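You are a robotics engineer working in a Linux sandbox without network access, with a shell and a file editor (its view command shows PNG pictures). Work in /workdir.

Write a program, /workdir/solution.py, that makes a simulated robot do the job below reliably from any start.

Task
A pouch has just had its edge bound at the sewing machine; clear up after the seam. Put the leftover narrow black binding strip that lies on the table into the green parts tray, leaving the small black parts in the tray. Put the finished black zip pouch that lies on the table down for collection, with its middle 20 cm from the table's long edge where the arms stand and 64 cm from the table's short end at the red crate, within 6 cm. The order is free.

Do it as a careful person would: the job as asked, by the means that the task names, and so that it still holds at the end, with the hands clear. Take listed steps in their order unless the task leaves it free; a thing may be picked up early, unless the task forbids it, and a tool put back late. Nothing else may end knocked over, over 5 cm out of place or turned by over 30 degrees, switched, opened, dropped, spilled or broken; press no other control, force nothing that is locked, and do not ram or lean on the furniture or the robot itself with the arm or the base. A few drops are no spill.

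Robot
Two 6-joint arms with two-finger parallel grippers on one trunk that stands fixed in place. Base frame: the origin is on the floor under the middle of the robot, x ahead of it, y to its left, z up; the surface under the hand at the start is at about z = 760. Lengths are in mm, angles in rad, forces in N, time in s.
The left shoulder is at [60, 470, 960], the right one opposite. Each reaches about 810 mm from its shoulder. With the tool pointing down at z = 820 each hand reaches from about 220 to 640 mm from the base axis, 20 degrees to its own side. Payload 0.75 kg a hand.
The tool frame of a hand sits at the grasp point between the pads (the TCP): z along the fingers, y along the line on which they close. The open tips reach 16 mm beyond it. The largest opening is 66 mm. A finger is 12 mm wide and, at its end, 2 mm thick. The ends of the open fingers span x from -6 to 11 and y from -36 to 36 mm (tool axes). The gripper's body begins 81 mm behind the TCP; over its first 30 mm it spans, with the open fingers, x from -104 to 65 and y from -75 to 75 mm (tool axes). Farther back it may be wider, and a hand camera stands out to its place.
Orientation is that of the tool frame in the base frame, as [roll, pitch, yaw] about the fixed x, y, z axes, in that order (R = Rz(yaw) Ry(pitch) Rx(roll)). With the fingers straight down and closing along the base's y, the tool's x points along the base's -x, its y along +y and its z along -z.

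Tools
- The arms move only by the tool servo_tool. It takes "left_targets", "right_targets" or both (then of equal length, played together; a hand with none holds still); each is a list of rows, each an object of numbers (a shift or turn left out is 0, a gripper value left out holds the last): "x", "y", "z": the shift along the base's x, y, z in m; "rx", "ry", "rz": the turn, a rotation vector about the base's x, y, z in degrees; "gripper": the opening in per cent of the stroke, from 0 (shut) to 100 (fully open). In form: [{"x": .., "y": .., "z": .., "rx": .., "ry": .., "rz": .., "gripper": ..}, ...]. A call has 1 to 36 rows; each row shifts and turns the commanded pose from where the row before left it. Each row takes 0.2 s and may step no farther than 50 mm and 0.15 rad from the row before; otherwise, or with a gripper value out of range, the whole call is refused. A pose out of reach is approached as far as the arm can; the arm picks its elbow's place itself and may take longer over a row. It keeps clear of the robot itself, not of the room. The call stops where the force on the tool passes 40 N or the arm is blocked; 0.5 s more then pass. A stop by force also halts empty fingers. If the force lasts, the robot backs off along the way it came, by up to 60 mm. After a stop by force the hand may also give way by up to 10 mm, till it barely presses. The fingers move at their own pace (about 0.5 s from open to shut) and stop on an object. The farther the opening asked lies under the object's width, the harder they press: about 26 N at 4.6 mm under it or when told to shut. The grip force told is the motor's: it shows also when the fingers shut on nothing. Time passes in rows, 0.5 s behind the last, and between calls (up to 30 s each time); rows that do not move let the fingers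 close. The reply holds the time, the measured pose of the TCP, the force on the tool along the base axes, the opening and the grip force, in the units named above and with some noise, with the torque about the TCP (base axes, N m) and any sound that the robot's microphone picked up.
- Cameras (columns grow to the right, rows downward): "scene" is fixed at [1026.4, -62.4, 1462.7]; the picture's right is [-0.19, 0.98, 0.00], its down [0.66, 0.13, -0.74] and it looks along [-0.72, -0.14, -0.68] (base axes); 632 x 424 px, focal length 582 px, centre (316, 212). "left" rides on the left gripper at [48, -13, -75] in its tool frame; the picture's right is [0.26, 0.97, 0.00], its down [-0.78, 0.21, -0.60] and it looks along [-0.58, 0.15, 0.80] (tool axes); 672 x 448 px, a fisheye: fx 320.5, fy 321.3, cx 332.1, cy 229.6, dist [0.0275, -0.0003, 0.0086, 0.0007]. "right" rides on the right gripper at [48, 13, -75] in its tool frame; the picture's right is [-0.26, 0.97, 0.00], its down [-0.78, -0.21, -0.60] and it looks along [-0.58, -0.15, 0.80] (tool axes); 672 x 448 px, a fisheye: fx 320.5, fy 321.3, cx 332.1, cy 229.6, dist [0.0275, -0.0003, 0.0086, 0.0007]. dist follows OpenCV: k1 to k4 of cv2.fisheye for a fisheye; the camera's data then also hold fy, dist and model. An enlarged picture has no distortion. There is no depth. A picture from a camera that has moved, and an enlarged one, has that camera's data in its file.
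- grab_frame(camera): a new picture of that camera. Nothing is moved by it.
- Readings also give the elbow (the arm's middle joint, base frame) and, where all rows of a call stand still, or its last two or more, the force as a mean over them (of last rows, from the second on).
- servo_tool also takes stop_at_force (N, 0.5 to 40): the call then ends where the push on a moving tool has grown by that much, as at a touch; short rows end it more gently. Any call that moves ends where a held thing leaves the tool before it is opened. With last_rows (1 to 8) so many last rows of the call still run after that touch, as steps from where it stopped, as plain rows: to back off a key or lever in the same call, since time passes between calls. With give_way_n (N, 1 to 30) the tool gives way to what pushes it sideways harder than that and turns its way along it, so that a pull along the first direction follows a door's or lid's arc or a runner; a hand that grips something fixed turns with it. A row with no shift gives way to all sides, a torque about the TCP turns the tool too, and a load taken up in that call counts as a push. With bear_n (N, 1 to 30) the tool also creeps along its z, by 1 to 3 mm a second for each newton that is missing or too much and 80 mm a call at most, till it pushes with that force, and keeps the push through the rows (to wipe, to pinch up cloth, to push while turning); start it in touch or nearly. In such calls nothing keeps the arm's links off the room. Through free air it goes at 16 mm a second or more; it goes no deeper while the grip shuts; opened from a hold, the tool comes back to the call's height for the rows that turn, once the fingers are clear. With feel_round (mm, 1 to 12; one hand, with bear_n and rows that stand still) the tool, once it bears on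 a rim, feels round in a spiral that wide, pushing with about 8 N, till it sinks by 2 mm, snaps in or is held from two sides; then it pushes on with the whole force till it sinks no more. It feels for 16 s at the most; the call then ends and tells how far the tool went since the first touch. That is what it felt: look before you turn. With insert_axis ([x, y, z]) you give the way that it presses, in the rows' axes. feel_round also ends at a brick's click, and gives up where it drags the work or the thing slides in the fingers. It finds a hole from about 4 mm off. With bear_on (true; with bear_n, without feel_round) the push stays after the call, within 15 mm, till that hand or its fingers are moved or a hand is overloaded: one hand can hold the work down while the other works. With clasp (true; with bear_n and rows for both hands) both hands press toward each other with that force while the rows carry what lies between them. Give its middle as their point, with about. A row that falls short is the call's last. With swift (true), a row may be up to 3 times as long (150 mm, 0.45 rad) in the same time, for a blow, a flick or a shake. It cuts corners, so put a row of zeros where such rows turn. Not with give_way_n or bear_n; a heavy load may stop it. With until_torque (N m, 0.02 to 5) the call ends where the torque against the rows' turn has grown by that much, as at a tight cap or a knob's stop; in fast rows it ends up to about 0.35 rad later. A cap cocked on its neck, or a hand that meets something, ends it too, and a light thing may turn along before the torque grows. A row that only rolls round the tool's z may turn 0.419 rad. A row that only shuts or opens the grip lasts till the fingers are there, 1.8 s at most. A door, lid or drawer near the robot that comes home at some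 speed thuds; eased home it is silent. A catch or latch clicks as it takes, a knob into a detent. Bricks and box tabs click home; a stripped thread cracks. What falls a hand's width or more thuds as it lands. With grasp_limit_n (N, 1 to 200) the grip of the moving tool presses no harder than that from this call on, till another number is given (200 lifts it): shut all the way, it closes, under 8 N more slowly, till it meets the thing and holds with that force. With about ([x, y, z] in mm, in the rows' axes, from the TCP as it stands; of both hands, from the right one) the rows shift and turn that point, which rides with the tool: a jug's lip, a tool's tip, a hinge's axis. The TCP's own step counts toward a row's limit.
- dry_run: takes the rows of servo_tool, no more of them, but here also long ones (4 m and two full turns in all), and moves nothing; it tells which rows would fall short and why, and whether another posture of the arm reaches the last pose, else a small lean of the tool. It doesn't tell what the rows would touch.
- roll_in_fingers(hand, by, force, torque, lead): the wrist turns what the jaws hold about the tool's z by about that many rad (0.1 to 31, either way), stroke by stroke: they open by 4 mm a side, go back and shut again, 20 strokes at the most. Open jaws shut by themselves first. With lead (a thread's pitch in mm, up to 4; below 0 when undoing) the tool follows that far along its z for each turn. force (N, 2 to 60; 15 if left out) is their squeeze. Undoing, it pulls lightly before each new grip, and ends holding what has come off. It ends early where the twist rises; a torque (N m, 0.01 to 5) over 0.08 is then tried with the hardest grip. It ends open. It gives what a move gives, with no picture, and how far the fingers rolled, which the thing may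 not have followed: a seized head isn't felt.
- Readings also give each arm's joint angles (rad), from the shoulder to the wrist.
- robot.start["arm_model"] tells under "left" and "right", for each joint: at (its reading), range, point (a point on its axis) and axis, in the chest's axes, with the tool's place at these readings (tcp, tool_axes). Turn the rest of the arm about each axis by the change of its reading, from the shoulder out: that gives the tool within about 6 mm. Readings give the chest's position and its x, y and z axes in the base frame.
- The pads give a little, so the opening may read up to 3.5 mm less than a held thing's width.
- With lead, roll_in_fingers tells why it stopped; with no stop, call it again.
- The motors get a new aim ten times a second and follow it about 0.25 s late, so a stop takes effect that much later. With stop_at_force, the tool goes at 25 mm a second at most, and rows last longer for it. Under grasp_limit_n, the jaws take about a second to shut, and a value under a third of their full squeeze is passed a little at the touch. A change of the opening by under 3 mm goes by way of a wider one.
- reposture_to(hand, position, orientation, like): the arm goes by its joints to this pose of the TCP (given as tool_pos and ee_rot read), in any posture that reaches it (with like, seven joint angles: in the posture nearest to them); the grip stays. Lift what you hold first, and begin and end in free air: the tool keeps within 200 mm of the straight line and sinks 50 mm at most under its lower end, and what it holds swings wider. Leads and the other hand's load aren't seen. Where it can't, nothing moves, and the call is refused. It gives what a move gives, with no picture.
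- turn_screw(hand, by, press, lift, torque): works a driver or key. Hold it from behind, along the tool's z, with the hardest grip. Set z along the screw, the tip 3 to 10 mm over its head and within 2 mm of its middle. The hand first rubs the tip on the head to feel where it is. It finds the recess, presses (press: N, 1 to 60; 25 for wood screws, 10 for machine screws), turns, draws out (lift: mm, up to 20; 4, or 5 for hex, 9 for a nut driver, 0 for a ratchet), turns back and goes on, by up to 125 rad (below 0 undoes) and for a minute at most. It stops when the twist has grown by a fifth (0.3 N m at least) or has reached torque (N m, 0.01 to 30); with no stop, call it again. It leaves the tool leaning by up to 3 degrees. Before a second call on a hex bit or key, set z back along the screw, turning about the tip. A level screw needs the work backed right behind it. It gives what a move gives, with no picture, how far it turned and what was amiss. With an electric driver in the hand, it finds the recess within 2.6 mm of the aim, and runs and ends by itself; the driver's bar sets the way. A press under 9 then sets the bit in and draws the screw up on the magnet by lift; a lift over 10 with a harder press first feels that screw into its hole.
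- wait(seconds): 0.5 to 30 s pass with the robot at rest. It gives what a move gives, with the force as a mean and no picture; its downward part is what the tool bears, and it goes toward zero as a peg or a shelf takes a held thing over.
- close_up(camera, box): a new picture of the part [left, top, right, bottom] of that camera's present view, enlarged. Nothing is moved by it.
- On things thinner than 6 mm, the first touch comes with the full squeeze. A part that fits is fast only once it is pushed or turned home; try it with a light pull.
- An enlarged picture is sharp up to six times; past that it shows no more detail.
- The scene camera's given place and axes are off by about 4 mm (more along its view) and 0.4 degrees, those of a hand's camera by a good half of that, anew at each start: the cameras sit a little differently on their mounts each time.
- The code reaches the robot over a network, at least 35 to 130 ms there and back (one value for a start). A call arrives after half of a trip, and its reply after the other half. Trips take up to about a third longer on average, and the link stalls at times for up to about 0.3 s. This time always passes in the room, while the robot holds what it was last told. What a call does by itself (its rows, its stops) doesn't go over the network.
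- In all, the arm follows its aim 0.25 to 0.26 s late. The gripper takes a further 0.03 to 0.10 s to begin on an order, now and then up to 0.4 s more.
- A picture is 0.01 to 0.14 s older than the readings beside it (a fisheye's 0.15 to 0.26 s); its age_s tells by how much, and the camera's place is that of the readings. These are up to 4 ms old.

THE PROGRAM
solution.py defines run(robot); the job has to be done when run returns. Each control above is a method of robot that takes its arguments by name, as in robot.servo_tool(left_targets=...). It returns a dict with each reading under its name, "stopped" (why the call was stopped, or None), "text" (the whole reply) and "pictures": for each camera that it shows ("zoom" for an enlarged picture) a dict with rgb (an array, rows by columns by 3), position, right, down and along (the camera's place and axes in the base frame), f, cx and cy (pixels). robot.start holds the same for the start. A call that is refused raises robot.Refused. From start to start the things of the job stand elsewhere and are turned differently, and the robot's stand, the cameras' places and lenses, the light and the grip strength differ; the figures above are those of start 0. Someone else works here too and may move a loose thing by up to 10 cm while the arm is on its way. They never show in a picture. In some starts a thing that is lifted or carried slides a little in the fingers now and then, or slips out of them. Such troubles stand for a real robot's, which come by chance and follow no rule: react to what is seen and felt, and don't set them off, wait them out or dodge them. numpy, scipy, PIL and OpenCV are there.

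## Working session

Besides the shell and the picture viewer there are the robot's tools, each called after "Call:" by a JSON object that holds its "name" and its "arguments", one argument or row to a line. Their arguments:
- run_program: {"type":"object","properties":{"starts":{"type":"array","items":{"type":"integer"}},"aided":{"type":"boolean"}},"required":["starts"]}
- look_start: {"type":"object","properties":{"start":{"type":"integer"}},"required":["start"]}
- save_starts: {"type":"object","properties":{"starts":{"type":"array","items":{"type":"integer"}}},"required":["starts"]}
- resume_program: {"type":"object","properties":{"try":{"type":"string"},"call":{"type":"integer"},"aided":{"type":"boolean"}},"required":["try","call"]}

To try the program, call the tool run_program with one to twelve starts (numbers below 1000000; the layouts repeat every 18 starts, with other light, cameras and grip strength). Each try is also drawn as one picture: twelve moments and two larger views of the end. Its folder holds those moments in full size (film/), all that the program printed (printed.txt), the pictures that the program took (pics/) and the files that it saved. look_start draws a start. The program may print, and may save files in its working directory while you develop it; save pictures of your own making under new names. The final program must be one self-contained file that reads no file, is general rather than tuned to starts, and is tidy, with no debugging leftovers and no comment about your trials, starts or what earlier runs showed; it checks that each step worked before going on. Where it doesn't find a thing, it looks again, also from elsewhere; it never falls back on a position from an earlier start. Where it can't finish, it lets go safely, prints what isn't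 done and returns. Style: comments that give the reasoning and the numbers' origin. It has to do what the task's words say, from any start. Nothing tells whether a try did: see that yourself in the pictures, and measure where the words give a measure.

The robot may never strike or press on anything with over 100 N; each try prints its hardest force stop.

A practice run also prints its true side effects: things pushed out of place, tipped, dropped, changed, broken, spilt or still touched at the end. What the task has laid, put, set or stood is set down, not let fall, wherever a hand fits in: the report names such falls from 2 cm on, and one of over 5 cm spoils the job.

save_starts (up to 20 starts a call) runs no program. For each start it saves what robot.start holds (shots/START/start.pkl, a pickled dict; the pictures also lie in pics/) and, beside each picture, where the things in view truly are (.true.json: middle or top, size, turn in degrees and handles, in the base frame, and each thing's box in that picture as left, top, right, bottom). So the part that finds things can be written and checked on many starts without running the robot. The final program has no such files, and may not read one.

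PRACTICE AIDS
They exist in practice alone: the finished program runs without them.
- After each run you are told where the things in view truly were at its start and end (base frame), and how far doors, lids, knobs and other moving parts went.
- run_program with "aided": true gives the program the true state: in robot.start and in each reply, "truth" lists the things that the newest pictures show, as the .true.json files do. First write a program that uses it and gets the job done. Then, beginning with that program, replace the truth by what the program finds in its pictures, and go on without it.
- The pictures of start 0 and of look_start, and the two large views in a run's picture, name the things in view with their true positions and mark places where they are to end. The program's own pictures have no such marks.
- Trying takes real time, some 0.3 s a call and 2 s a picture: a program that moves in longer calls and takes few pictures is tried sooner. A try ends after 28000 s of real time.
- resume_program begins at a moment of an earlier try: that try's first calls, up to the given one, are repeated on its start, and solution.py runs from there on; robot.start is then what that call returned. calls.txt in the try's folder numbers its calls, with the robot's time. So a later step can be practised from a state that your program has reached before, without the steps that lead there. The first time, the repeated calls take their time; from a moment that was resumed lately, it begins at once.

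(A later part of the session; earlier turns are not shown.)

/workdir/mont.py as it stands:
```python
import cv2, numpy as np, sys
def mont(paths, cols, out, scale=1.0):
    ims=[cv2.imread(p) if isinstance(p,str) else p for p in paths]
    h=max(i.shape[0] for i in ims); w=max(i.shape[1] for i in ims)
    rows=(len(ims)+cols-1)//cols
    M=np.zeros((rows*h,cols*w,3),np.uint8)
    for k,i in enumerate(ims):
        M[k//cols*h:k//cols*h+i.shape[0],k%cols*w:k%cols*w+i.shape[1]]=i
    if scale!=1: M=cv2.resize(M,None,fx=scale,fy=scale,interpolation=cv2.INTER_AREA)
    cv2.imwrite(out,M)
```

View /workdir/v/h_a.png

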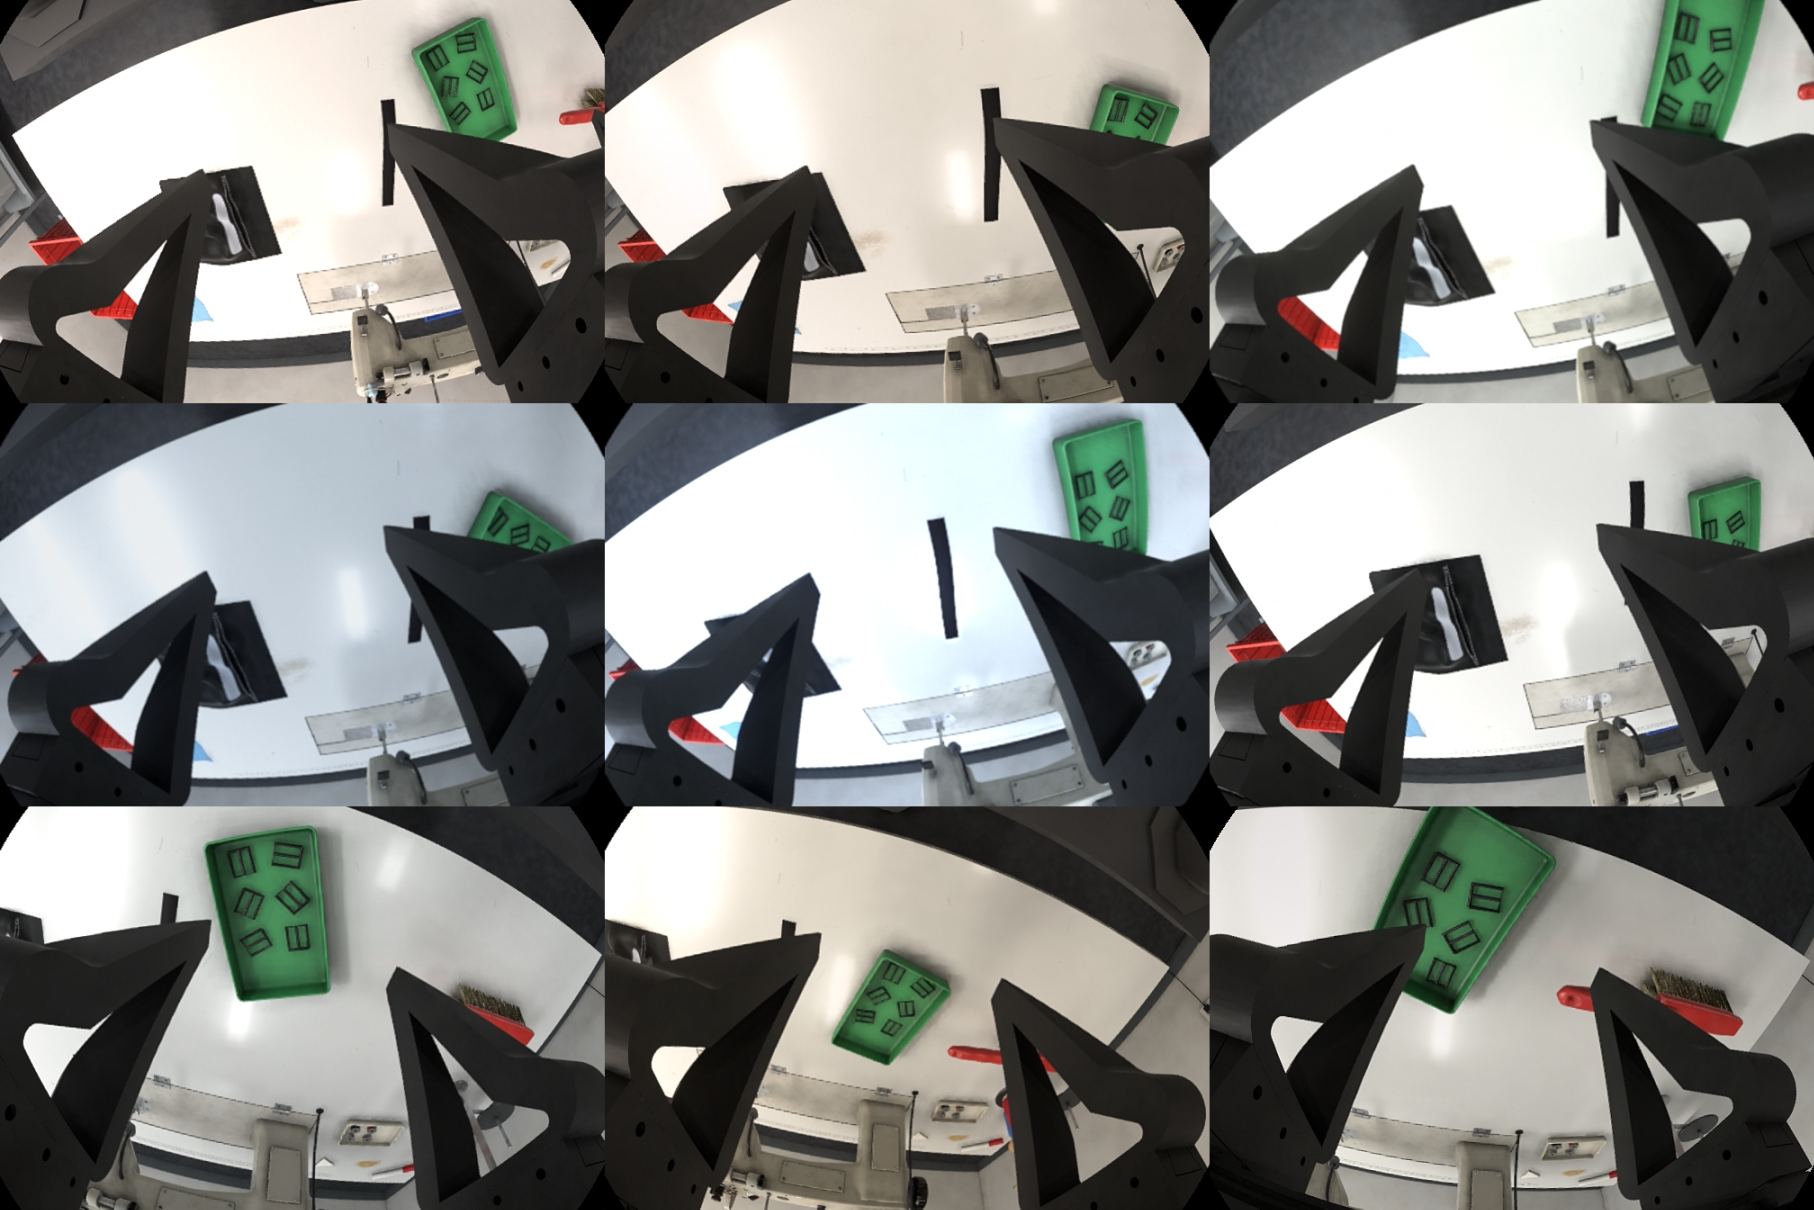

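Call:
{"name": "look_start", "arguments": {
  "start": 17
}}

```text
time_s: 0.0
left_tool_pos: [309.7, 172.6, 1069.9]
left_ee_rot: [3.131, -0.009, 3.14]
left_contact_force: [-0.5, 0.6, -1.3]
left_ft_torque: [-0.04, -0.11, 0.01]
left_opening: 66.1
left_grasp_force: 0.0
left_joint angles: [0.873, 0.108, 0.0, 1.405, 0.0, 1.642, 0.871]
left_elbow: [120.6, 399.3, 1251.1]
right_tool_pos: [334.8, -115.1, 1011.7]
right_ee_rot: [-3.131, -0.007, -3.142]
right_contact_force: [0.5, 0.6, 0.8]
right_ft_torque: [-0.04, -0.02, 0.0]
right_opening: 65.9
right_grasp_force: 0.0
right_joint angles: [0.911, 0.323, 0.0, 1.293, 0.0, 1.538, 0.911]
right_elbow: [152.8, -349.9, 1228.0]
chest position: [0.0, -0.0, 960.0]
chest axes: [[1.0, 0.0, 0.0], [0.0, 1.0, 0.0], [0.0, 0.0, 1.0]]
pictures: runs/002_start17/pics/000_scene.png, runs/002_start17/pics/000_right.png, runs/002_start17/pics/000_left.png
```

View /workdir/runs/002_start17/pics/000_scene.png

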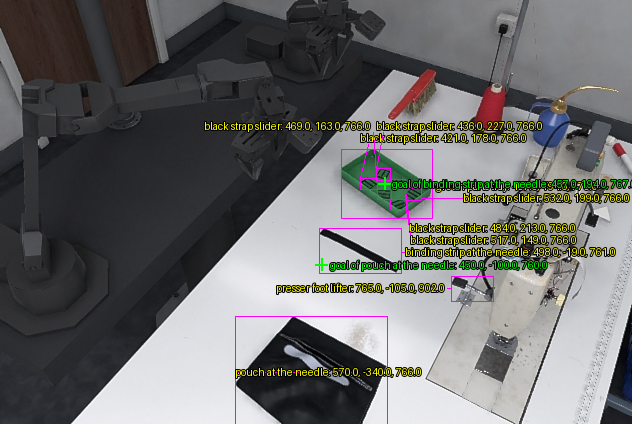

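```bash
cd /workdir; cat > geo.py <<'E'
import numpy as np, cv2
def axes(p): return np.array([p['right'],p['down'],p['along']],float)
def project(p,P):
    P=np.asarray(P,float); c=(P-np.asarray(p['position']))@axes(p).T
    if p.get('model')=='fisheye':
        r=np.hypot(c[...,0],c[...,1])+1e-9; th=np.arctan2(r,c[...,2]); k=p['dist']
        td=th*(1+k[0]*th**2+k[1]*th**4+k[2]*th**6+k[3]*th**8)
        return np.stack([p['cx']+p['f']*td*c[...,0]/r,p['cy']+p['fy']*td*c[...,1]/r],-1)
    z=np.where(c[...,2]>1,c[...,2],np.nan)
    return np.stack([p['cx']+p['f']*c[...,0]/z,p['cy']+p['f']*c[...,1]/z],-1)
def ortho(p,z=760,x0=150,x1=950,y0=-950,y1=700,res=2):
    # rows: x descending, cols: y descending (as seen from above the robot)
    X,Y=np.meshgrid(np.arange(x1,x0,-res),np.arange(y1,y0,-res),indexing='ij')
    uv=np.nan_to_num(project(p,np.stack([X,Y,np.full_like(X,z)],-1)),nan=-5).astype(np.float32)
    return cv2.remap(p['rgb'],uv[...,0],uv[...,1],cv2.INTER_LINEAR)
E
python3 - <<'E'
import pickle,json,cv2,numpy as np
from geo import *; from mont import mont
ims=[]
for i,c in [(0,'scene'),(0,'right'),(13,'scene'),(13,'right'),(2,'scene'),(2,'right'),(17,'scene'),(17,'left')]:
    s=pickle.load(open(f'shots/{i}/start.pkl','rb'))
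    o=ortho(s['pictures'][c])[...,::-1].copy()
    T={t['name']:t for cc in['scene','right','left'] for t in json.load(open(f'shots/{i}/pics/000_{cc}.true.json'))['things']}
    f=lambda P:(int((700-P[1])/2),int((950-P[0])/2))
    for n in['binding strip at the needle','pouch at the needle']:
        cv2.polylines(o,[np.array([f(q) for q in T[n]['corners']])],True,(255,0,255))
    t=T['table back strip']['top']
    cv2.rectangle(o,f([t[0]-128,t[1]-680]),f([t[0]+128,t[1]+680]),(0,0,255))
    cv2.putText(o,f'{i} {c}',(5,20),0,.6,(0,255,255))
    ims.append(o)
mont(ims,2,'v/o.png')
E
```

```text
(no output)
```

View /workdir/v/o.png

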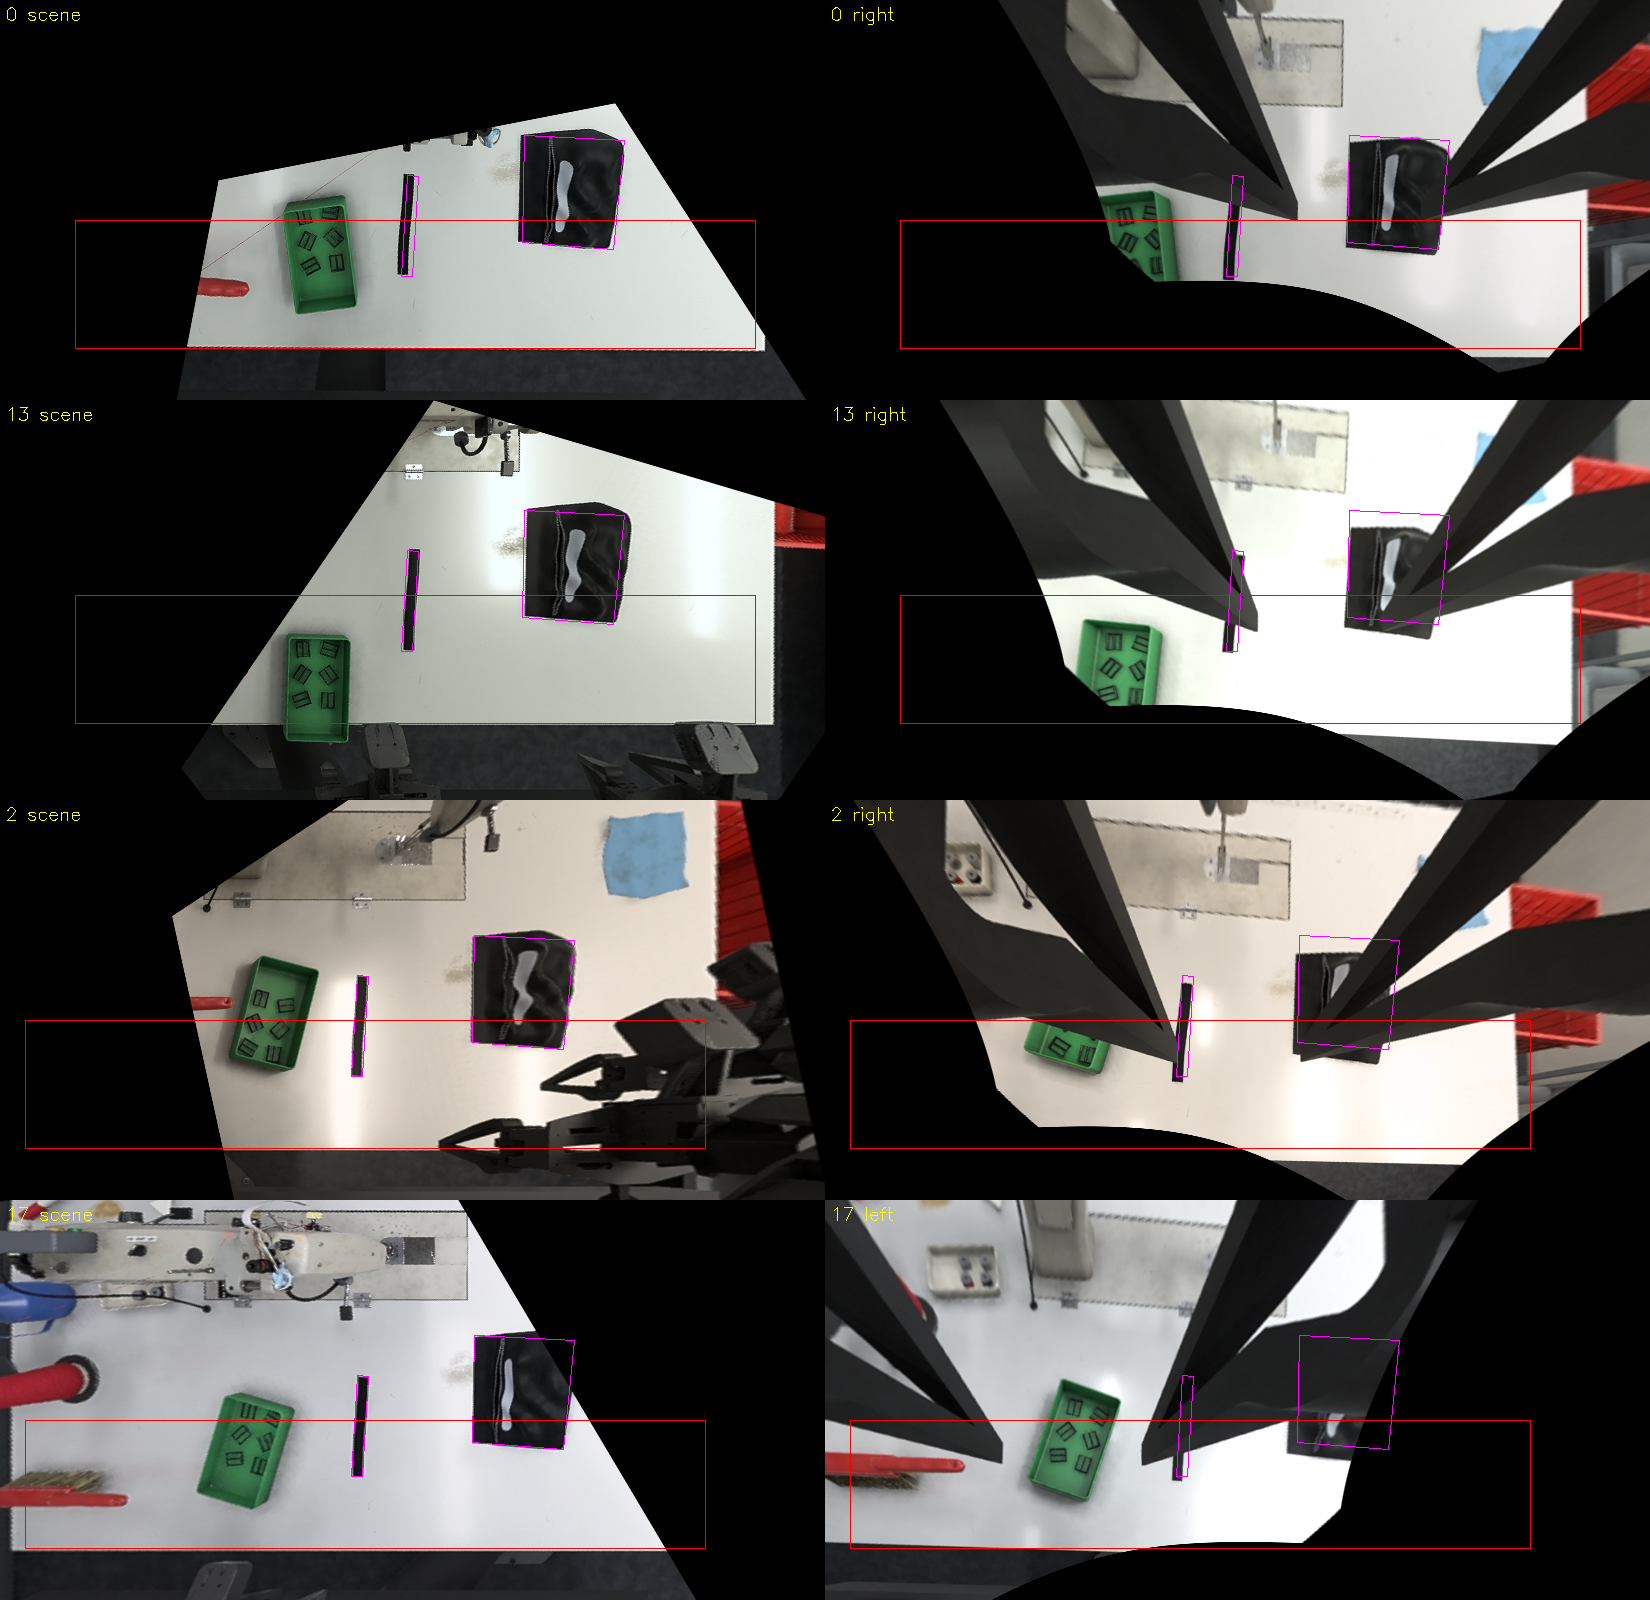

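```bash
cd /workdir; cat > exp_base.py <<'E'
import numpy as np, pickle, cv2, time
from scipy.spatial.transform import Rotation as Rot
LOG=[]
def rec(tag,r):
    LOG.append((tag,r))
    s=f"{tag:14s} t={r.get('time_s')}"
    for h in ('left','right'):
        if h+'_tool_pos' in r and h in ACTIVE:
            s+=f" | {h[0]} {r[h+'_tool_pos']} rot {r[h+'_ee_rot']} F {r[h+'_contact_force']} T {r[h+'_ft_torque']} open {r[h+'_opening']} g {r[h+'_grasp_force']}"
    print(s,'stop',r.get('stopped'),'pics',list(r.get('pictures',{})))
    return r
ACTIVE={'right'}
def dump():
    pickle.dump(LOG,open('log.pkl','wb'))
def down(yaw=0,lean=0):
    # fingers down, leaning outward by lean along heading yaw
    return (Rot.from_euler('z',yaw,degrees=True)*Rot.from_euler('y',-lean,degrees=True)*Rot.from_matrix(np.diag([-1.,1,-1])))
class A:
    def __init__(s,robot): s.robot=robot; s.r=robot.start
    def pos(s,h): return np.array(s.r[h+'_tool_pos'])
    def rot(s,h): return Rot.from_euler('xyz',s.r[h+'_ee_rot'])
    def servo(s,tag,h,rows,**k):
        s.r=rec(tag,s.robot.servo_tool(**{h+'_targets':rows},**k)); return s.r
    def rows(s,d,w=(0,0,0),step=30,grip=None,hold=0):
        d=np.array(d,float); w=np.array(w,float)
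        n=int(max(1,np.ceil(np.linalg.norm(d)/step),np.ceil(np.linalg.norm(w)/6)))
        row=dict(zip(['x','y','z','rx','ry','rz'],map(float,[*(d/n/1000),*(w/n)])))
        if grip is not None: row['gripper']=grip
        return [dict(row) for _ in range(n)]+[{'x':0.0} for _ in range(hold)]
    def go(s,tag,h,p,R=None,step=30,grip=None,hold=1,**k):
        w=(R*s.rot(h).inv()).as_rotvec(degrees=True) if R is not None else (0,0,0)
        return s.servo(tag,h,s.rows(np.array(p)-s.pos(h),w,step,grip,hold),**k)
    def pic(s,tag,c):
        r=s.robot.grab_frame(camera=c); LOG.append((tag,r)); return r
    def truth(s,name):
        for tag,r in [('s',s.robot.start)]+LOG:
            for t in r.get('truth',[]) or []:
                if name in t['name']: out=t
        return out
E
cat exp_base.py > solution.py; cat >> solution.py <<'E'
def run(robot):
    a=A(robot); h='right'
    rec('start',robot.start)
    try:
        st=a.truth('binding'); tr=a.truth('tray')
        c=np.array(st['centre'])
        r=a.go('above',h,[c[0],c[1],900],down(-3,10),grip=60)
        print(r['text']); print(r.keys())
        a.go('above2',h,[c[0],c[1],900],down(-3,10))
        a.pic('p_above',h)
        a.go('low',h,[c[0],c[1],810],down(-3,10))
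        a.go('low2',h,[c[0],c[1],810],down(-3,10))
        a.pic('p_low',h); a.pic('p_low','scene')
        r=a.servo('touch',h,a.rows([0,0,-50],step=5),stop_at_force=8)
        print(r['text'])
        a.pic('p_touch',h)
        r=a.servo('bear',h,[{'x':0.}]*8,bear_n=8)
        print(r['text'])
        a.pic('p_bear',h)
        r=a.servo('shut',h,[{'gripper':0.}]+[{'x':0.}]*4,bear_n=8)
        print(r['text'])
        a.pic('p_shut',h)
        a.servo('lift',h,a.rows([0,0,60],step=10,hold=2))
        a.pic('p_lift',h); a.pic('p_lift','scene')
        a.servo('lift2',h,a.rows([0,0,100],step=20,hold=2))
        a.pic('p_lift2',h); a.pic('p_lift2','scene')
        print(a.truth('binding'))
    finally: dump()
E
```

```text
(no output)
```

Call:
{"name": "run_program", "arguments": {
  "starts": [0],
  "aided": true
}}

```text
start 0: the program ran to its end; ended at 19 s after 19 calls; force stops 0; side effects: strip at needle is still touched; picture: runs/003_start0/film.png
truly, at the start (base frame, mm): binding strip at the needle middle [498.0, -119.0, 761.0]; green parts tray middle [451.0, 47.0, 775.0], turned 8.0 degrees; pouch at the needle middle [570.0, -440.0, 766.0]; table back strip top [382.0, -130.0, 760.0], turned 90.0 degrees; black strap slider middle [418.0, 69.0, 766.0], turned 119.0 degrees; black strap slider middle [425.0, 17.0, 766.0], turned 8.0 degrees; black strap slider middle [467.0, 76.0, 766.0], turned 156.0 degrees; black strap slider middle [474.0, 24.0, 766.0], turned 45.0 degrees; black strap slider middle [517.0, 82.0, 766.0], turned -167.0 degrees; black strap slider middle [524.0, 31.0, 766.0], turned 82.0 degrees; presser foot lifter middle [765.0, -205.0, 902.0], turned to 84.5 degrees (shut 0.0, open 85.0); hand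 brush middle [428.0, 309.0, 799.0], turned 90.0 degrees; foot pressure knob middle [828.0, -189.0, 1048.0], turned to 0.0 degrees (shut -180.0, open 180.0)
truly, at the end (base frame, mm): binding strip at the needle middle [498.0, -117.0, 874.0]; green parts tray middle [451.0, 47.0, 775.0], turned 8.0 degrees; pouch at the needle middle [570.0, -440.0, 766.0]; table back strip top [382.0, -130.0, 760.0], turned 90.0 degrees; black strap slider middle [474.0, 24.0, 766.0], turned 45.0 degrees; black strap slider middle [524.0, 31.0, 766.0], turned 82.0 degrees; black strap slider middle [425.0, 17.0, 766.0], turned 8.0 degrees; black strap slider middle [467.0, 76.0, 766.0], turned 156.0 degrees; black strap slider middle [517.0, 82.0, 766.0], turned -167.0 degrees; black strap slider middle [418.0, 69.0, 766.0], turned 119.0 degrees; presser foot lifter middle [765.0, -205.0, 902.0], turned to 84.5 degrees (shut 0.0, open 85.0); presser foot middle [836.0, -187.0, 804.0], slid to 11.7 (shut 0.0, open 14.0); foot pressure knob middle [828.0, -189.0, 1048.0], turned to 0.0 degrees (shut -180.0, open 180.0); needle lamp switch middle [850.0, 18.0, 1015.0], turned to -40.0 degrees (shut -40.0, open 40.0); bobbin cover plate middle [851.0, -237.0, 759.0], slid to 0.0 (shut 0.0, open 58.0); hand brush middle [428.0, 309.0, 799.0], turned 90.0 degrees
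truly, parts that move: presser foot lifter turns from 0 (shut) to 85 (open) degrees: 84.5 at the start, 84.5 to 84.5 on the way, 84.5 at the end; foot pressure knob turns from -180 (shut) to 180 (open) degrees: 0 at the start, 0 to 0 on the way, 0 at the end; presser foot slides from 0 (shut) to 14 (open) mm: 11.7 at the start, 11.7 to 11.7 on the way, 11.7 at the end; needle lamp switch turns from -40 (shut) to 40 (open) degrees: -40 at the start, -40 to -40 on the way, -40 at the end; bobbin cover plate slides from 0 (shut) to 58 (open) mm: 0 at the start, 0 to 0 on the way, 0 at the end; needle bar slides from -1 (shut) to 34 (open) mm: 0 at the start, 0 to 0 on the way, 0 at the end
1.7 | r [499.2, -116.4, 776.8] rot [3.135, 0.185, 3.094] F [-14.7, -11.3, 12.4] T [-0.01, 0.44, 0.12] open 38.7 g 0.1 stop None pics []
time_s: 11.7
left_tool_pos: [286.8, 44.7, 1052.7]
left_ee_rot: [3.129, -0.005, 3.14]
left_contact_force: [1.1, -1.8, 0.0]
left_mean force: [2.68, -4.69, 3.0]
left_ft_torque: [-0.03, 0.04, 0.02]
left_opening: 65.9
left_grasp_force: 0.0
left_joint angles: [1.08, 0.471, 0.0, 0.927, 0.0, 1.758, 1.079]
left_elbow: [148.5, 304.3, 1201.9]
right_tool_pos: [499.2, -116.4, 776.8]
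right_ee_rot: [3.135, 0.185, 3.094]
right_contact_force: [-14.7, -11.3, 12.4]
right_mean force: [-16.83, -13.99, 9.82]
right_ft_torque: [-0.01, 0.44, 0.12]
right_opening: 38.7
right_grasp_force: 0.1
right_joint angles: [0.721, 0.871, 0.0, 1.166, -0.148, 0.972, 0.843]
right_elbow: [261.0, -292.4, 1107.5]
right joints allow a turn about the tool's z of: [2.094, -3.84]
chest position: [-0.4, -0.1, 959.9]
chest axes: [[1.0, 0.0, 0.0003], [0.0, 1.0, 0.0001], [-0.0003, -0.0001, 1.0]]
shut           t=13.7 | r [502.3, -114.7, 776.9] rot [3.126, 0.195, 3.088] F [-17.8, -12.6, 12.4] T [-0.28, 0.28, -0.01] open 2.1 g 26.3 stop None pics []
time_s: 13.7
left_tool_pos: [286.8, 44.7, 1052.7]
left_ee_rot: [3.129, -0.005, 3.14]
left_contact_force: [1.4, -0.6, 0.4]
left_mean force: [0.45, -1.28, 0.51]
left_ft_torque: [-0.05, 0.02, 0.0]
left_opening: 65.9
left_grasp_force: 0.0
left_joint angles: [1.08, 0.469, 0.0, 0.927, 0.0, 1.758, 1.079]
left_elbow: [148.5, 304.3, 1201.9]
right_tool_pos: [502.3, -114.7, 776.9]
right_ee_rot: [3.126, 0.195, 3.088]
right_contact_force: [-17.8, -12.6, 12.4]
right_mean force: [-16.32, -13.28, 10.91]
right_ft_torque: [-0.28, 0.28, -0.01]
right_opening: 2.1
right_grasp_force: 26.3
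right_joint angles: [0.721, 0.874, 0.0, 1.159, -0.152, 0.962, 0.85]
right_elbow: [263.5, -293.8, 1109.6]
right joints allow a turn about the tool's z of: [2.094, -3.84]
chest position: [-0.3, 0.0, 959.9]
chest axes: [[1.0, 0.0, 0.0002], [0.0, 1.0, 0.0], [-0.0002, 0.0, 1.0]]
lift           t=16.1 | r [496.1, -120.3, 800.6] rot [-3.121, 0.154, 3.094] F [-3.7, -2.5, -9.5] T [0.26, -0.37, 0.03] open 2.1 g 25.9 stop None pics []
lift2          t=18.5 | r [500.1, -116.9, 900.2] rot [-3.121, 0.154, 3.091] F [-3.0, -2.0, -10.8] T [0.21, -0.4, 0.05] open 2.1 g 25.9 stop None pics []
{'name': 'binding strip at the needle', 'centre': [498.0, -117.0, 874.0], 'corners': [[411.0, -121.0, 855.0], [416.0, -142.0, 856.0], [582.0, -117.0, 844.0], [578.0, -96.0, 843.0]], 'top_z': 894.0}
```

```bash
cd /workdir; ls runs/003_start0 runs/003_start0/pics; grep -E "^[a-z0-9_]+ +t=|dict_keys" runs/003_start0/printed.txt; cat runs/003_start0/calls.txt | cut -c1-150
```

```text
runs/003_start0:
calls.txt
film
film.png
log.pkl
pics
printed.txt
solution.py

runs/003_start0/pics:
000_left.json
000_left.png
000_right.json
000_right.png
000_scene.json
000_scene.png
003_right.json
003_right.png
007_right.json
007_right.png
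008_scene.json
008_scene.png
010_right.json
010_right.png
012_right.json
012_right.png
015_right.json
015_right.png
017_right.json
017_right.png
018_scene.json
018_scene.png
020_right.json
020_right.png
021_scene.json
021_scene.png
start          t=0.0 | r [431.8, -334.4, 1020.1] rot [-3.14, -0.009, -3.14] F [-0.2, -0.1, 0.4] T [-0.01, 0.04, 0.0] open 65.9 g 0.1 stop None pics ['scene', 'right', 'left']
above          t=2.6 | r [496.9, -121.4, 899.2] rot [-3.136, 0.176, 3.096] F [-21.1, -19.1, -3.3] T [0.35, -0.22, 0.07] open 40.0 g 0.2 stop None pics []
dict_keys(['stopped', 'text', 'time_s', 'left_tool_pos', 'left_ee_rot', 'left_contact_force', 'left_ft_torque', 'left_opening', 'left_grasp_force', 'left_joint angles', 'left_elbow', 'right_tool_pos', 'right_ee_rot', 'right_contact_force', 'right_ft_torque', 'right_opening', 'right_grasp_force', 'right_joint angles', 'right_elbow', "right joints allow a turn about the tool's z of", 'chest position', 'chest axes', 'truth', 'pictures'])
above2         t=3.7 | r [498.1, -119.3, 900.1] rot [-3.138, 0.176, 3.087] F [-20.4, -18.3, -3.7] T [0.35, -0.26, 0.07] open 40.0 g 0.1 stop None pics []
low            t=5.4 | r [498.7, -117.7, 814.5] rot [3.133, 0.183, 3.086] F [5.9, 4.1, 6.2] T [-0.27, 0.33, -0.06] open 40.0 g 0.1 stop None pics []
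low2           t=6.5 | r [497.6, -118.5, 809.5] rot [3.138, 0.178, 3.086] F [1.0, 1.0, 4.8] T [-0.03, 0.02, -0.02] open 40.0 g 0.1 stop None pics []
touch          t=9.3 | r [497.8, -117.8, 776.7] rot [3.138, 0.18, 3.089] F [-0.3, -1.3, 1.9] T [0.45, -0.18, 0.12] open 39.6 g 0.1 stop stopped in row 10 (right hand): the force on the tool changed by as much as was asked; the commanded pose now lies on the row's line, as far along as the tool got pics []
bear           t=11.7 | r [499.2, -116.4, 776.8] rot [3.135, 0.185, 3.094] F [-14.7, -11.3, 12.4] T [-0.01, 0.44, 0.12] open 38.7 g 0.1 stop None pics []
shut           t=13.7 | r [502.3, -114.7, 776.9] rot [3.126, 0.195, 3.088] F [-17.8, -12.6, 12.4] T [-0.28, 0.28, -0.01] open 2.1 g 26.3 stop None pics []
lift           t=16.1 | r [496.1, -120.3, 800.6] rot [-3.121, 0.154, 3.094] F [-3.7, -2.5, -9.5] T [0.26, -0.37, 0.03] open 2.1 g 25.9 stop None pics []
lift2          t=18.5 | r [500.1, -116.9, 900.2] rot [-3.121, 0.154, 3.091] F [-3.0, -2.0, -10.8] T [0.21, -0.4, 0.05] open 2.1 g 25.9 stop None pics []
1 2.6 s servo_tool
2 3.7 s servo_tool
3 3.8 s grab_frame
4 5.4 s servo_tool
5 6.5 s servo_tool
6 6.6 s grab_frame
7 6.8 s grab_frame
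8 9.3 s servo_tool
9 9.4 s grab_frame
10 11.7 s servo_tool
11 11.8 s grab_frame
12 13.7 s servo_tool
13 13.9 s grab_frame
14 16.1 s servo_tool
15 16.2 s grab_frame
16 16.4 s grab_frame
17 18.5 s servo_tool
18 18.6 s grab_frame
19 18.7 s grab_frame
```

View /workdir/runs/003_start0/film.png

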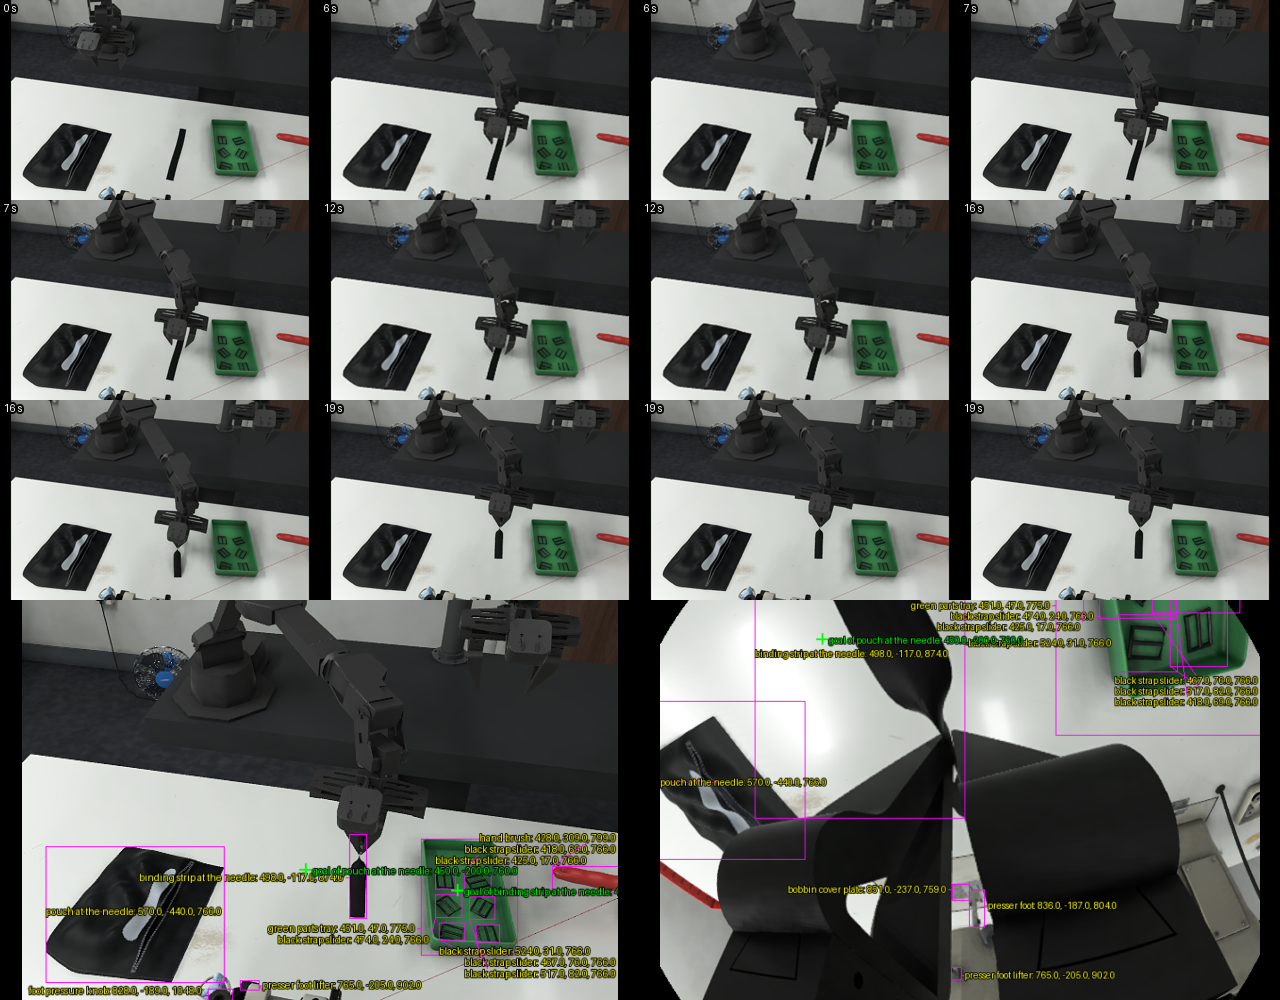

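```bash
cd /workdir; python3 -c "
from mont import mont
mont([f'runs/003_start0/pics/{n}_right.png' for n in ['003','007','010','015','017','020']],3,'v/a.png',0.9)
"
```

```text
(no output)
```

View /workdir/v/a.png

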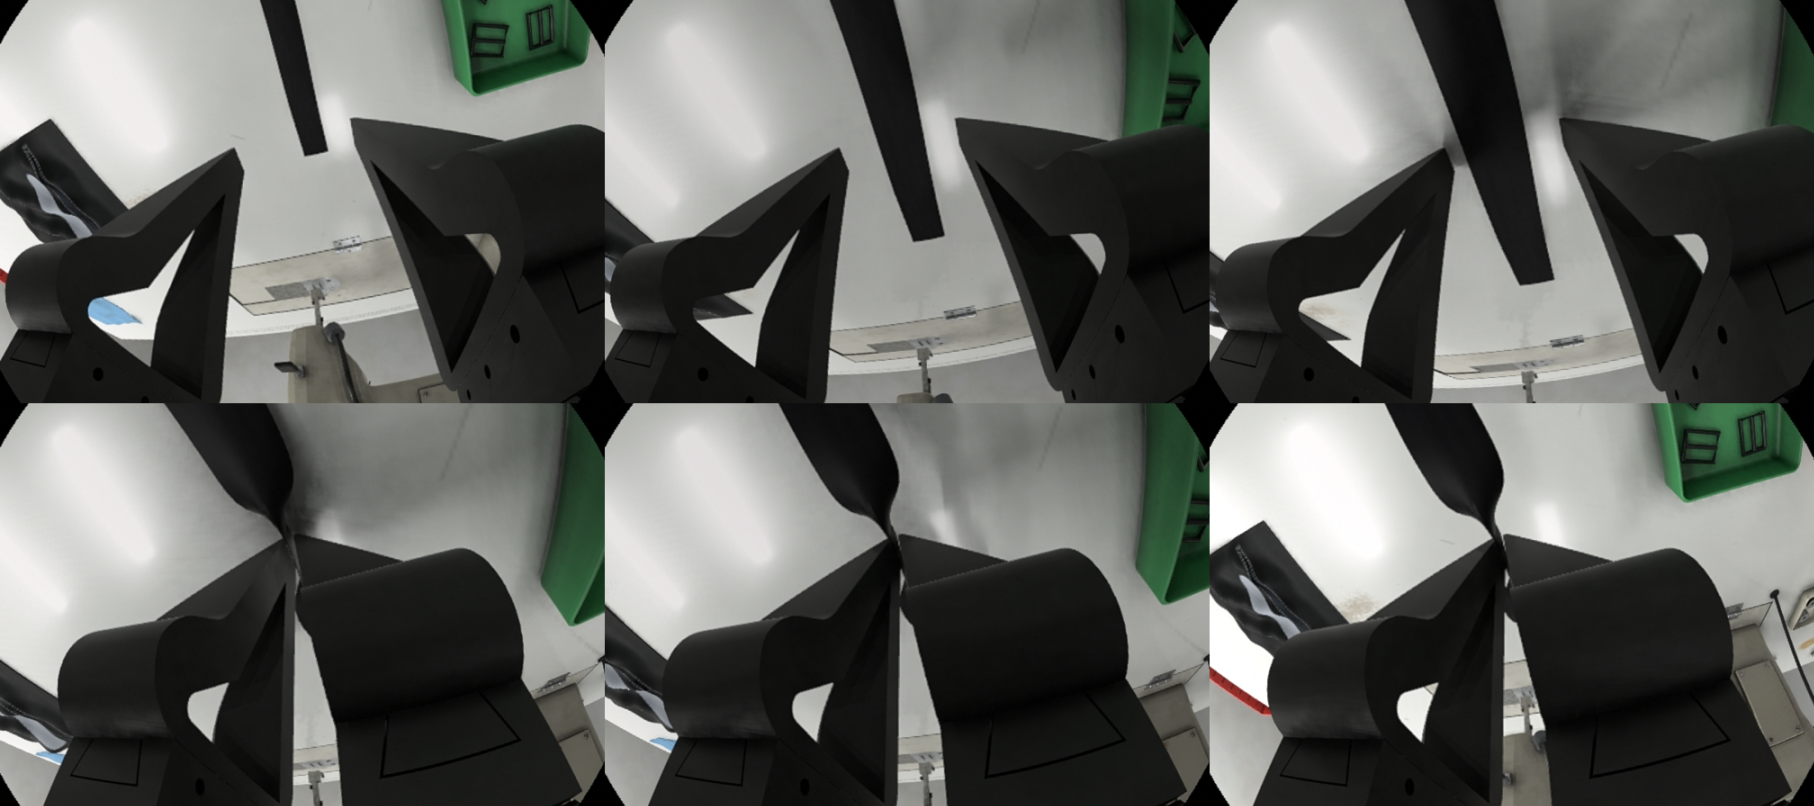

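```bash
cd /workdir; cat exp_base.py > solution.py; cat >> solution.py <<'E'
def show(a,name):
    t=a.truth(name); print('    ',t['name'],t['centre'],t.get('corners'),t.get('top_z'))
def run(robot):
    a=A(robot); h='right'
    rec('start',robot.start)
    try:
        a.servo('empty',h,[{'gripper':0.}]+[{'x':0.}]*2)
        a.pic('p_empty',h)
        st=a.truth('binding'); tr=a.truth('tray')
        c=np.array(st['centre']); L=20
        off=-16*np.sin(np.radians(L))
        a.go('above',h,[c[0]+off,c[1],850],down(-3,L),grip=60)
        a.go('low',h,[c[0]+off,c[1],800],down(-3,L))
        a.pic('p_low',h)
        r=a.servo('touch',h,a.rows([0,0,-40],step=5),stop_at_force=8)
        r=a.servo('shut',h,[{'x':0.}]*2+[{'gripper':0.}]+[{'x':0.}]*3,bear_n=5)
        a.go('lift',h,a.pos(h)+[0,0,115],step=20)
        a.pic('p_lift',h); a.pic('p_lift','scene'); show(a,'binding')
        t=np.array(tr['centre']); yaw=tr['yaw']+20
        u=np.array([np.cos(np.radians(yaw)),np.sin(np.radians(yaw)),0])
        p=t+u*off
        a.go('over',h,[p[0],p[1],875],down(yaw,L),step=20)
        a.go('over2',h,[p[0],p[1],875],down(yaw,L),step=20)
        a.pic('p_over',h); a.pic('p_over','scene'); show(a,'binding')
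        for z in (830,805,792):
            a.go('lower',h,[p[0],p[1],z],down(yaw,L),step=8)
            a.pic('p_lower',h); a.pic('p_lower','scene'); show(a,'binding')
        a.servo('open',h,[{'gripper':20.},{'gripper':35.},{'gripper':45.}]+[{'x':0.}]*2)
        a.pic('p_open',h);show(a,'binding')
        a.go('up',h,a.pos(h)+[0,0,110],step=15)
        a.pic('p_up',h); a.pic('p_up','scene'); show(a,'binding')
        c=np.array(a.truth('pouch')['centre'])
        a.go('pabove',h,[c[0],c[1],900],down(0,0),grip=100)
        a.go('plow',h,[c[0],c[1],830],down(0,0))
        a.pic('p_plow',h)
        r=a.servo('touch',h,a.rows([0,0,-70],step=5),stop_at_force=8)
        a.pic('p_ptouch',h); a.pic('p_ptouch','scene'); show(a,'pouch')
        r=a.servo('shut',h,[{'x':0.}]*2+[{'gripper':0.}]+[{'x':0.}]*3,bear_n=5)
        a.pic('p_pshut',h); a.pic('p_pshut','scene'); show(a,'pouch')
        a.go('lift',h,a.pos(h)+[0,0,70],step=15)
        a.pic('p_plift',h); a.pic('p_plift','scene'); show(a,'pouch')
        a.go('lift',h,a.pos(h)+[0,0,60],step=15)
        a.pic('p_plift',h); a.pic('p_plift','scene'); show(a,'pouch')
        a.go('carry',h,[450,-200,a.pos(h)[2]],step=15)
        a.pic('p_carry','scene'); show(a,'pouch')
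        a.go('lower',h,[450,-200,790],step=10)
        a.pic('p_plower',h); a.pic('p_plower','scene'); show(a,'pouch')
        a.servo('open',h,[{'gripper':30.},{'gripper':60.},{'gripper':100.}]+[{'x':0.}]*2)
        a.go('up',h,a.pos(h)+[0,0,150],step=15)
        a.pic('p_end',h); a.pic('p_end','scene'); show(a,'pouch')
    finally: dump()
E
```

```text
(no output)
```

Call:
{"name": "run_program", "arguments": {
  "starts": [0],
  "aided": true
}}

```text
start 0: the program ran to its end; ended at 63 s after 52 calls; force stops 0; side effects: none; picture: runs/004_start0/film.png
truly, at the start (base frame, mm): binding strip at the needle middle [498.0, -119.0, 761.0]; green parts tray middle [451.0, 47.0, 775.0], turned 8.0 degrees; pouch at the needle middle [570.0, -440.0, 766.0]; table back strip top [382.0, -130.0, 760.0], turned 90.0 degrees; black strap slider middle [418.0, 69.0, 766.0], turned 119.0 degrees; black strap slider middle [425.0, 17.0, 766.0], turned 8.0 degrees; black strap slider middle [467.0, 76.0, 766.0], turned 156.0 degrees; black strap slider middle [474.0, 24.0, 766.0], turned 45.0 degrees; black strap slider middle [517.0, 82.0, 766.0], turned -167.0 degrees; black strap slider middle [524.0, 31.0, 766.0], turned 82.0 degrees; presser foot lifter middle [765.0, -205.0, 902.0], turned to 84.5 degrees (shut 0.0, open 85.0); hand brush middle [428.0, 309.0, 799.0], turned 90.0 degrees; foot pressure knob middle [828.0, -189.0, 1048.0], turned to 0.0 degrees (shut -180.0, open 180.0)
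truly, at the end (base frame, mm): binding strip at the needle middle [450.0, 51.0, 769.0]; green parts tray middle [451.0, 47.0, 775.0], turned 8.0 degrees; pouch at the needle middle [452.0, -189.0, 766.0]; table back strip top [382.0, -130.0, 760.0], turned 90.0 degrees; black strap slider middle [425.0, 17.0, 766.0], turned 8.0 degrees; black strap slider middle [474.0, 24.0, 766.0], turned 45.0 degrees; black strap slider middle [524.0, 31.0, 766.0], turned 82.0 degrees; presser foot lifter middle [765.0, -205.0, 902.0], turned to 84.5 degrees (shut 0.0, open 85.0); black strap slider middle [418.0, 69.0, 766.0], turned 119.0 degrees; black strap slider middle [467.0, 76.0, 766.0], turned 156.0 degrees; black strap slider middle [517.0, 82.0, 766.0], turned -167.0 degrees; foot pressure knob middle [828.0, -189.0, 1048.0], turned to 0.0 degrees (shut -180.0, open 180.0); hand brush middle [428.0, 309.0, 799.0], turned 90.0 degrees; presser foot middle [836.0, -187.0, 804.0], slid to 11.7 (shut 0.0, open 14.0); bobbin cover plate middle [851.0, -237.0, 759.0], slid to 0.0 (shut 0.0, open 58.0)
truly, parts that move: presser foot lifter turns from 0 (shut) to 85 (open) degrees: 84.5 at the start, 84.5 to 84.5 on the way, 84.5 at the end; foot pressure knob turns from -180 (shut) to 180 (open) degrees: 0 at the start, 0 to 0 on the way, 0 at the end; needle lamp switch turns from -40 (shut) to 40 (open) degrees: -40 at the start, -40 to -40 on the way, -40 at the end; presser foot slides from 0 (shut) to 14 (open) mm: 11.7 at the start, 11.7 to 11.7 on the way, 11.7 at the end; needle bar slides from -1 (shut) to 34 (open) mm: 0 at the start, 0 to 0 on the way, 0 at the end; bobbin cover plate slides from 0 (shut) to 58 (open) mm: 0 at the start, 0 to 0 on the way, 0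 at the end; bobbin winder spindle turns from 0 (shut) to 360 (open) degrees: 0 at the start, 0 to 0 on the way, 0 at the end; bobbin winder latch turns from -35 (shut) to 10 (open) degrees: -35 at the start, -35 to -35 on the way, -35 at the end
138] F [4.8, 0.3, 6.2] T [0.05, 0.48, -0.01] open 66.0 g 0.0 stop None pics []
touch          t=38.2 | r [574.3, -438.8, 777.8] rot [3.135, 0.028, 3.136] F [-2.9, -0.4, 0.2] T [0.01, -0.43, 0.04] open 66.0 g 0.0 stop stopped in row 14 (right hand): the force on the tool changed by as much as was asked; the commanded pose now lies on the row's line, as far along as the tool got pics []
     pouch at the needle [573.0, -440.0, 764.0] [[455.0, -526.0, 763.0], [672.0, -548.0, 762.0], [683.0, -348.0, 761.0], [469.0, -343.0, 761.0]] 788.0
shut           t=45.1 | r [579.2, -438.7, 778.1] rot [3.138, 0.05, 3.138] F [-10.3, -0.7, 10.4] T [0.04, 0.0, -0.01] open 3.7 g 8.8 stop None pics []
     pouch at the needle [578.0, -431.0, 766.0] [[482.0, -345.0, 762.0], [473.0, -521.0, 768.0], [671.0, -526.0, 775.0], [672.0, -340.0, 760.0]] 796.0
lift           t=47.2 | r [569.3, -439.3, 817.3] rot [-3.141, -0.009, 3.138] F [-4.8, 0.0, -8.7] T [0.04, -0.46, 0.04] open 3.4 g 8.7 stop None pics []
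     pouch at the needle [566.0, -434.0, 789.0] [[463.0, -359.0, 777.0], [468.0, -526.0, 784.0], [661.0, -522.0, 775.0], [656.0, -341.0, 768.0]] 833.0
lift           t=49.1 | r [573.0, -439.1, 876.1] rot [-3.141, -0.011, 3.138] F [-2.5, -0.4, -9.7] T [0.04, -0.41, 0.0] open 3.4 g 8.4 stop None pics []
     pouch at the needle [570.0, -433.0, 839.0] [[474.0, -356.0, 824.0], [469.0, -517.0, 825.0], [668.0, -511.0, 816.0], [652.0, -344.0, 811.0]] 890.0
carry          t=53.9 | r [453.0, -202.9, 886.9] rot [-3.124, 0.014, 3.136] F [-7.2, -6.0, -6.5] T [0.29, -0.26, 0.03] open 3.4 g 8.3 stop None pics []
     pouch at the needle [452.0, -197.0, 850.0] [[356.0, -120.0, 831.0], [351.0, -280.0, 833.0], [550.0, -275.0, 831.0], [533.0, -107.0, 824.0]] 901.0
lower          t=56.9 | r [453.7, -197.1, 807.8] rot [3.14, 0.042, 3.135] F [5.0, 2.2, 6.2] T [-0.18, 0.42, -0.08] open 3.4 g 8.9 stop None pics []
     pouch at the needle [453.0, -190.0, 783.0] [[351.0, -112.0, 766.0], [353.0, -284.0, 777.0], [548.0, -280.0, 779.0], [545.0, -99.0, 766.0]] 828.0
open           t=59.8 | r [453.8, -197.2, 807.6] rot [3.141, 0.044, 3.136] F [-3.7, -2.1, -1.2] T [0.2, -0.37, 0.08] open 65.3 g 0.1 stop None pics []
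up             t=62.6 | r [450.8, -198.1, 933.1] rot [-3.121, 0.007, 3.134] F [-2.6, -1.5, -8.8] T [0.19, -0.43, 0.0] open 65.3 g 0.0 stop None pics []
     pouch at the needle [452.0, -189.0, 766.0] [[342.0, -103.0, 761.0], [343.0, -286.0, 761.0], [558.0, -288.0, 763.0], [550.0, -87.0, 761.0]] 792.0
```

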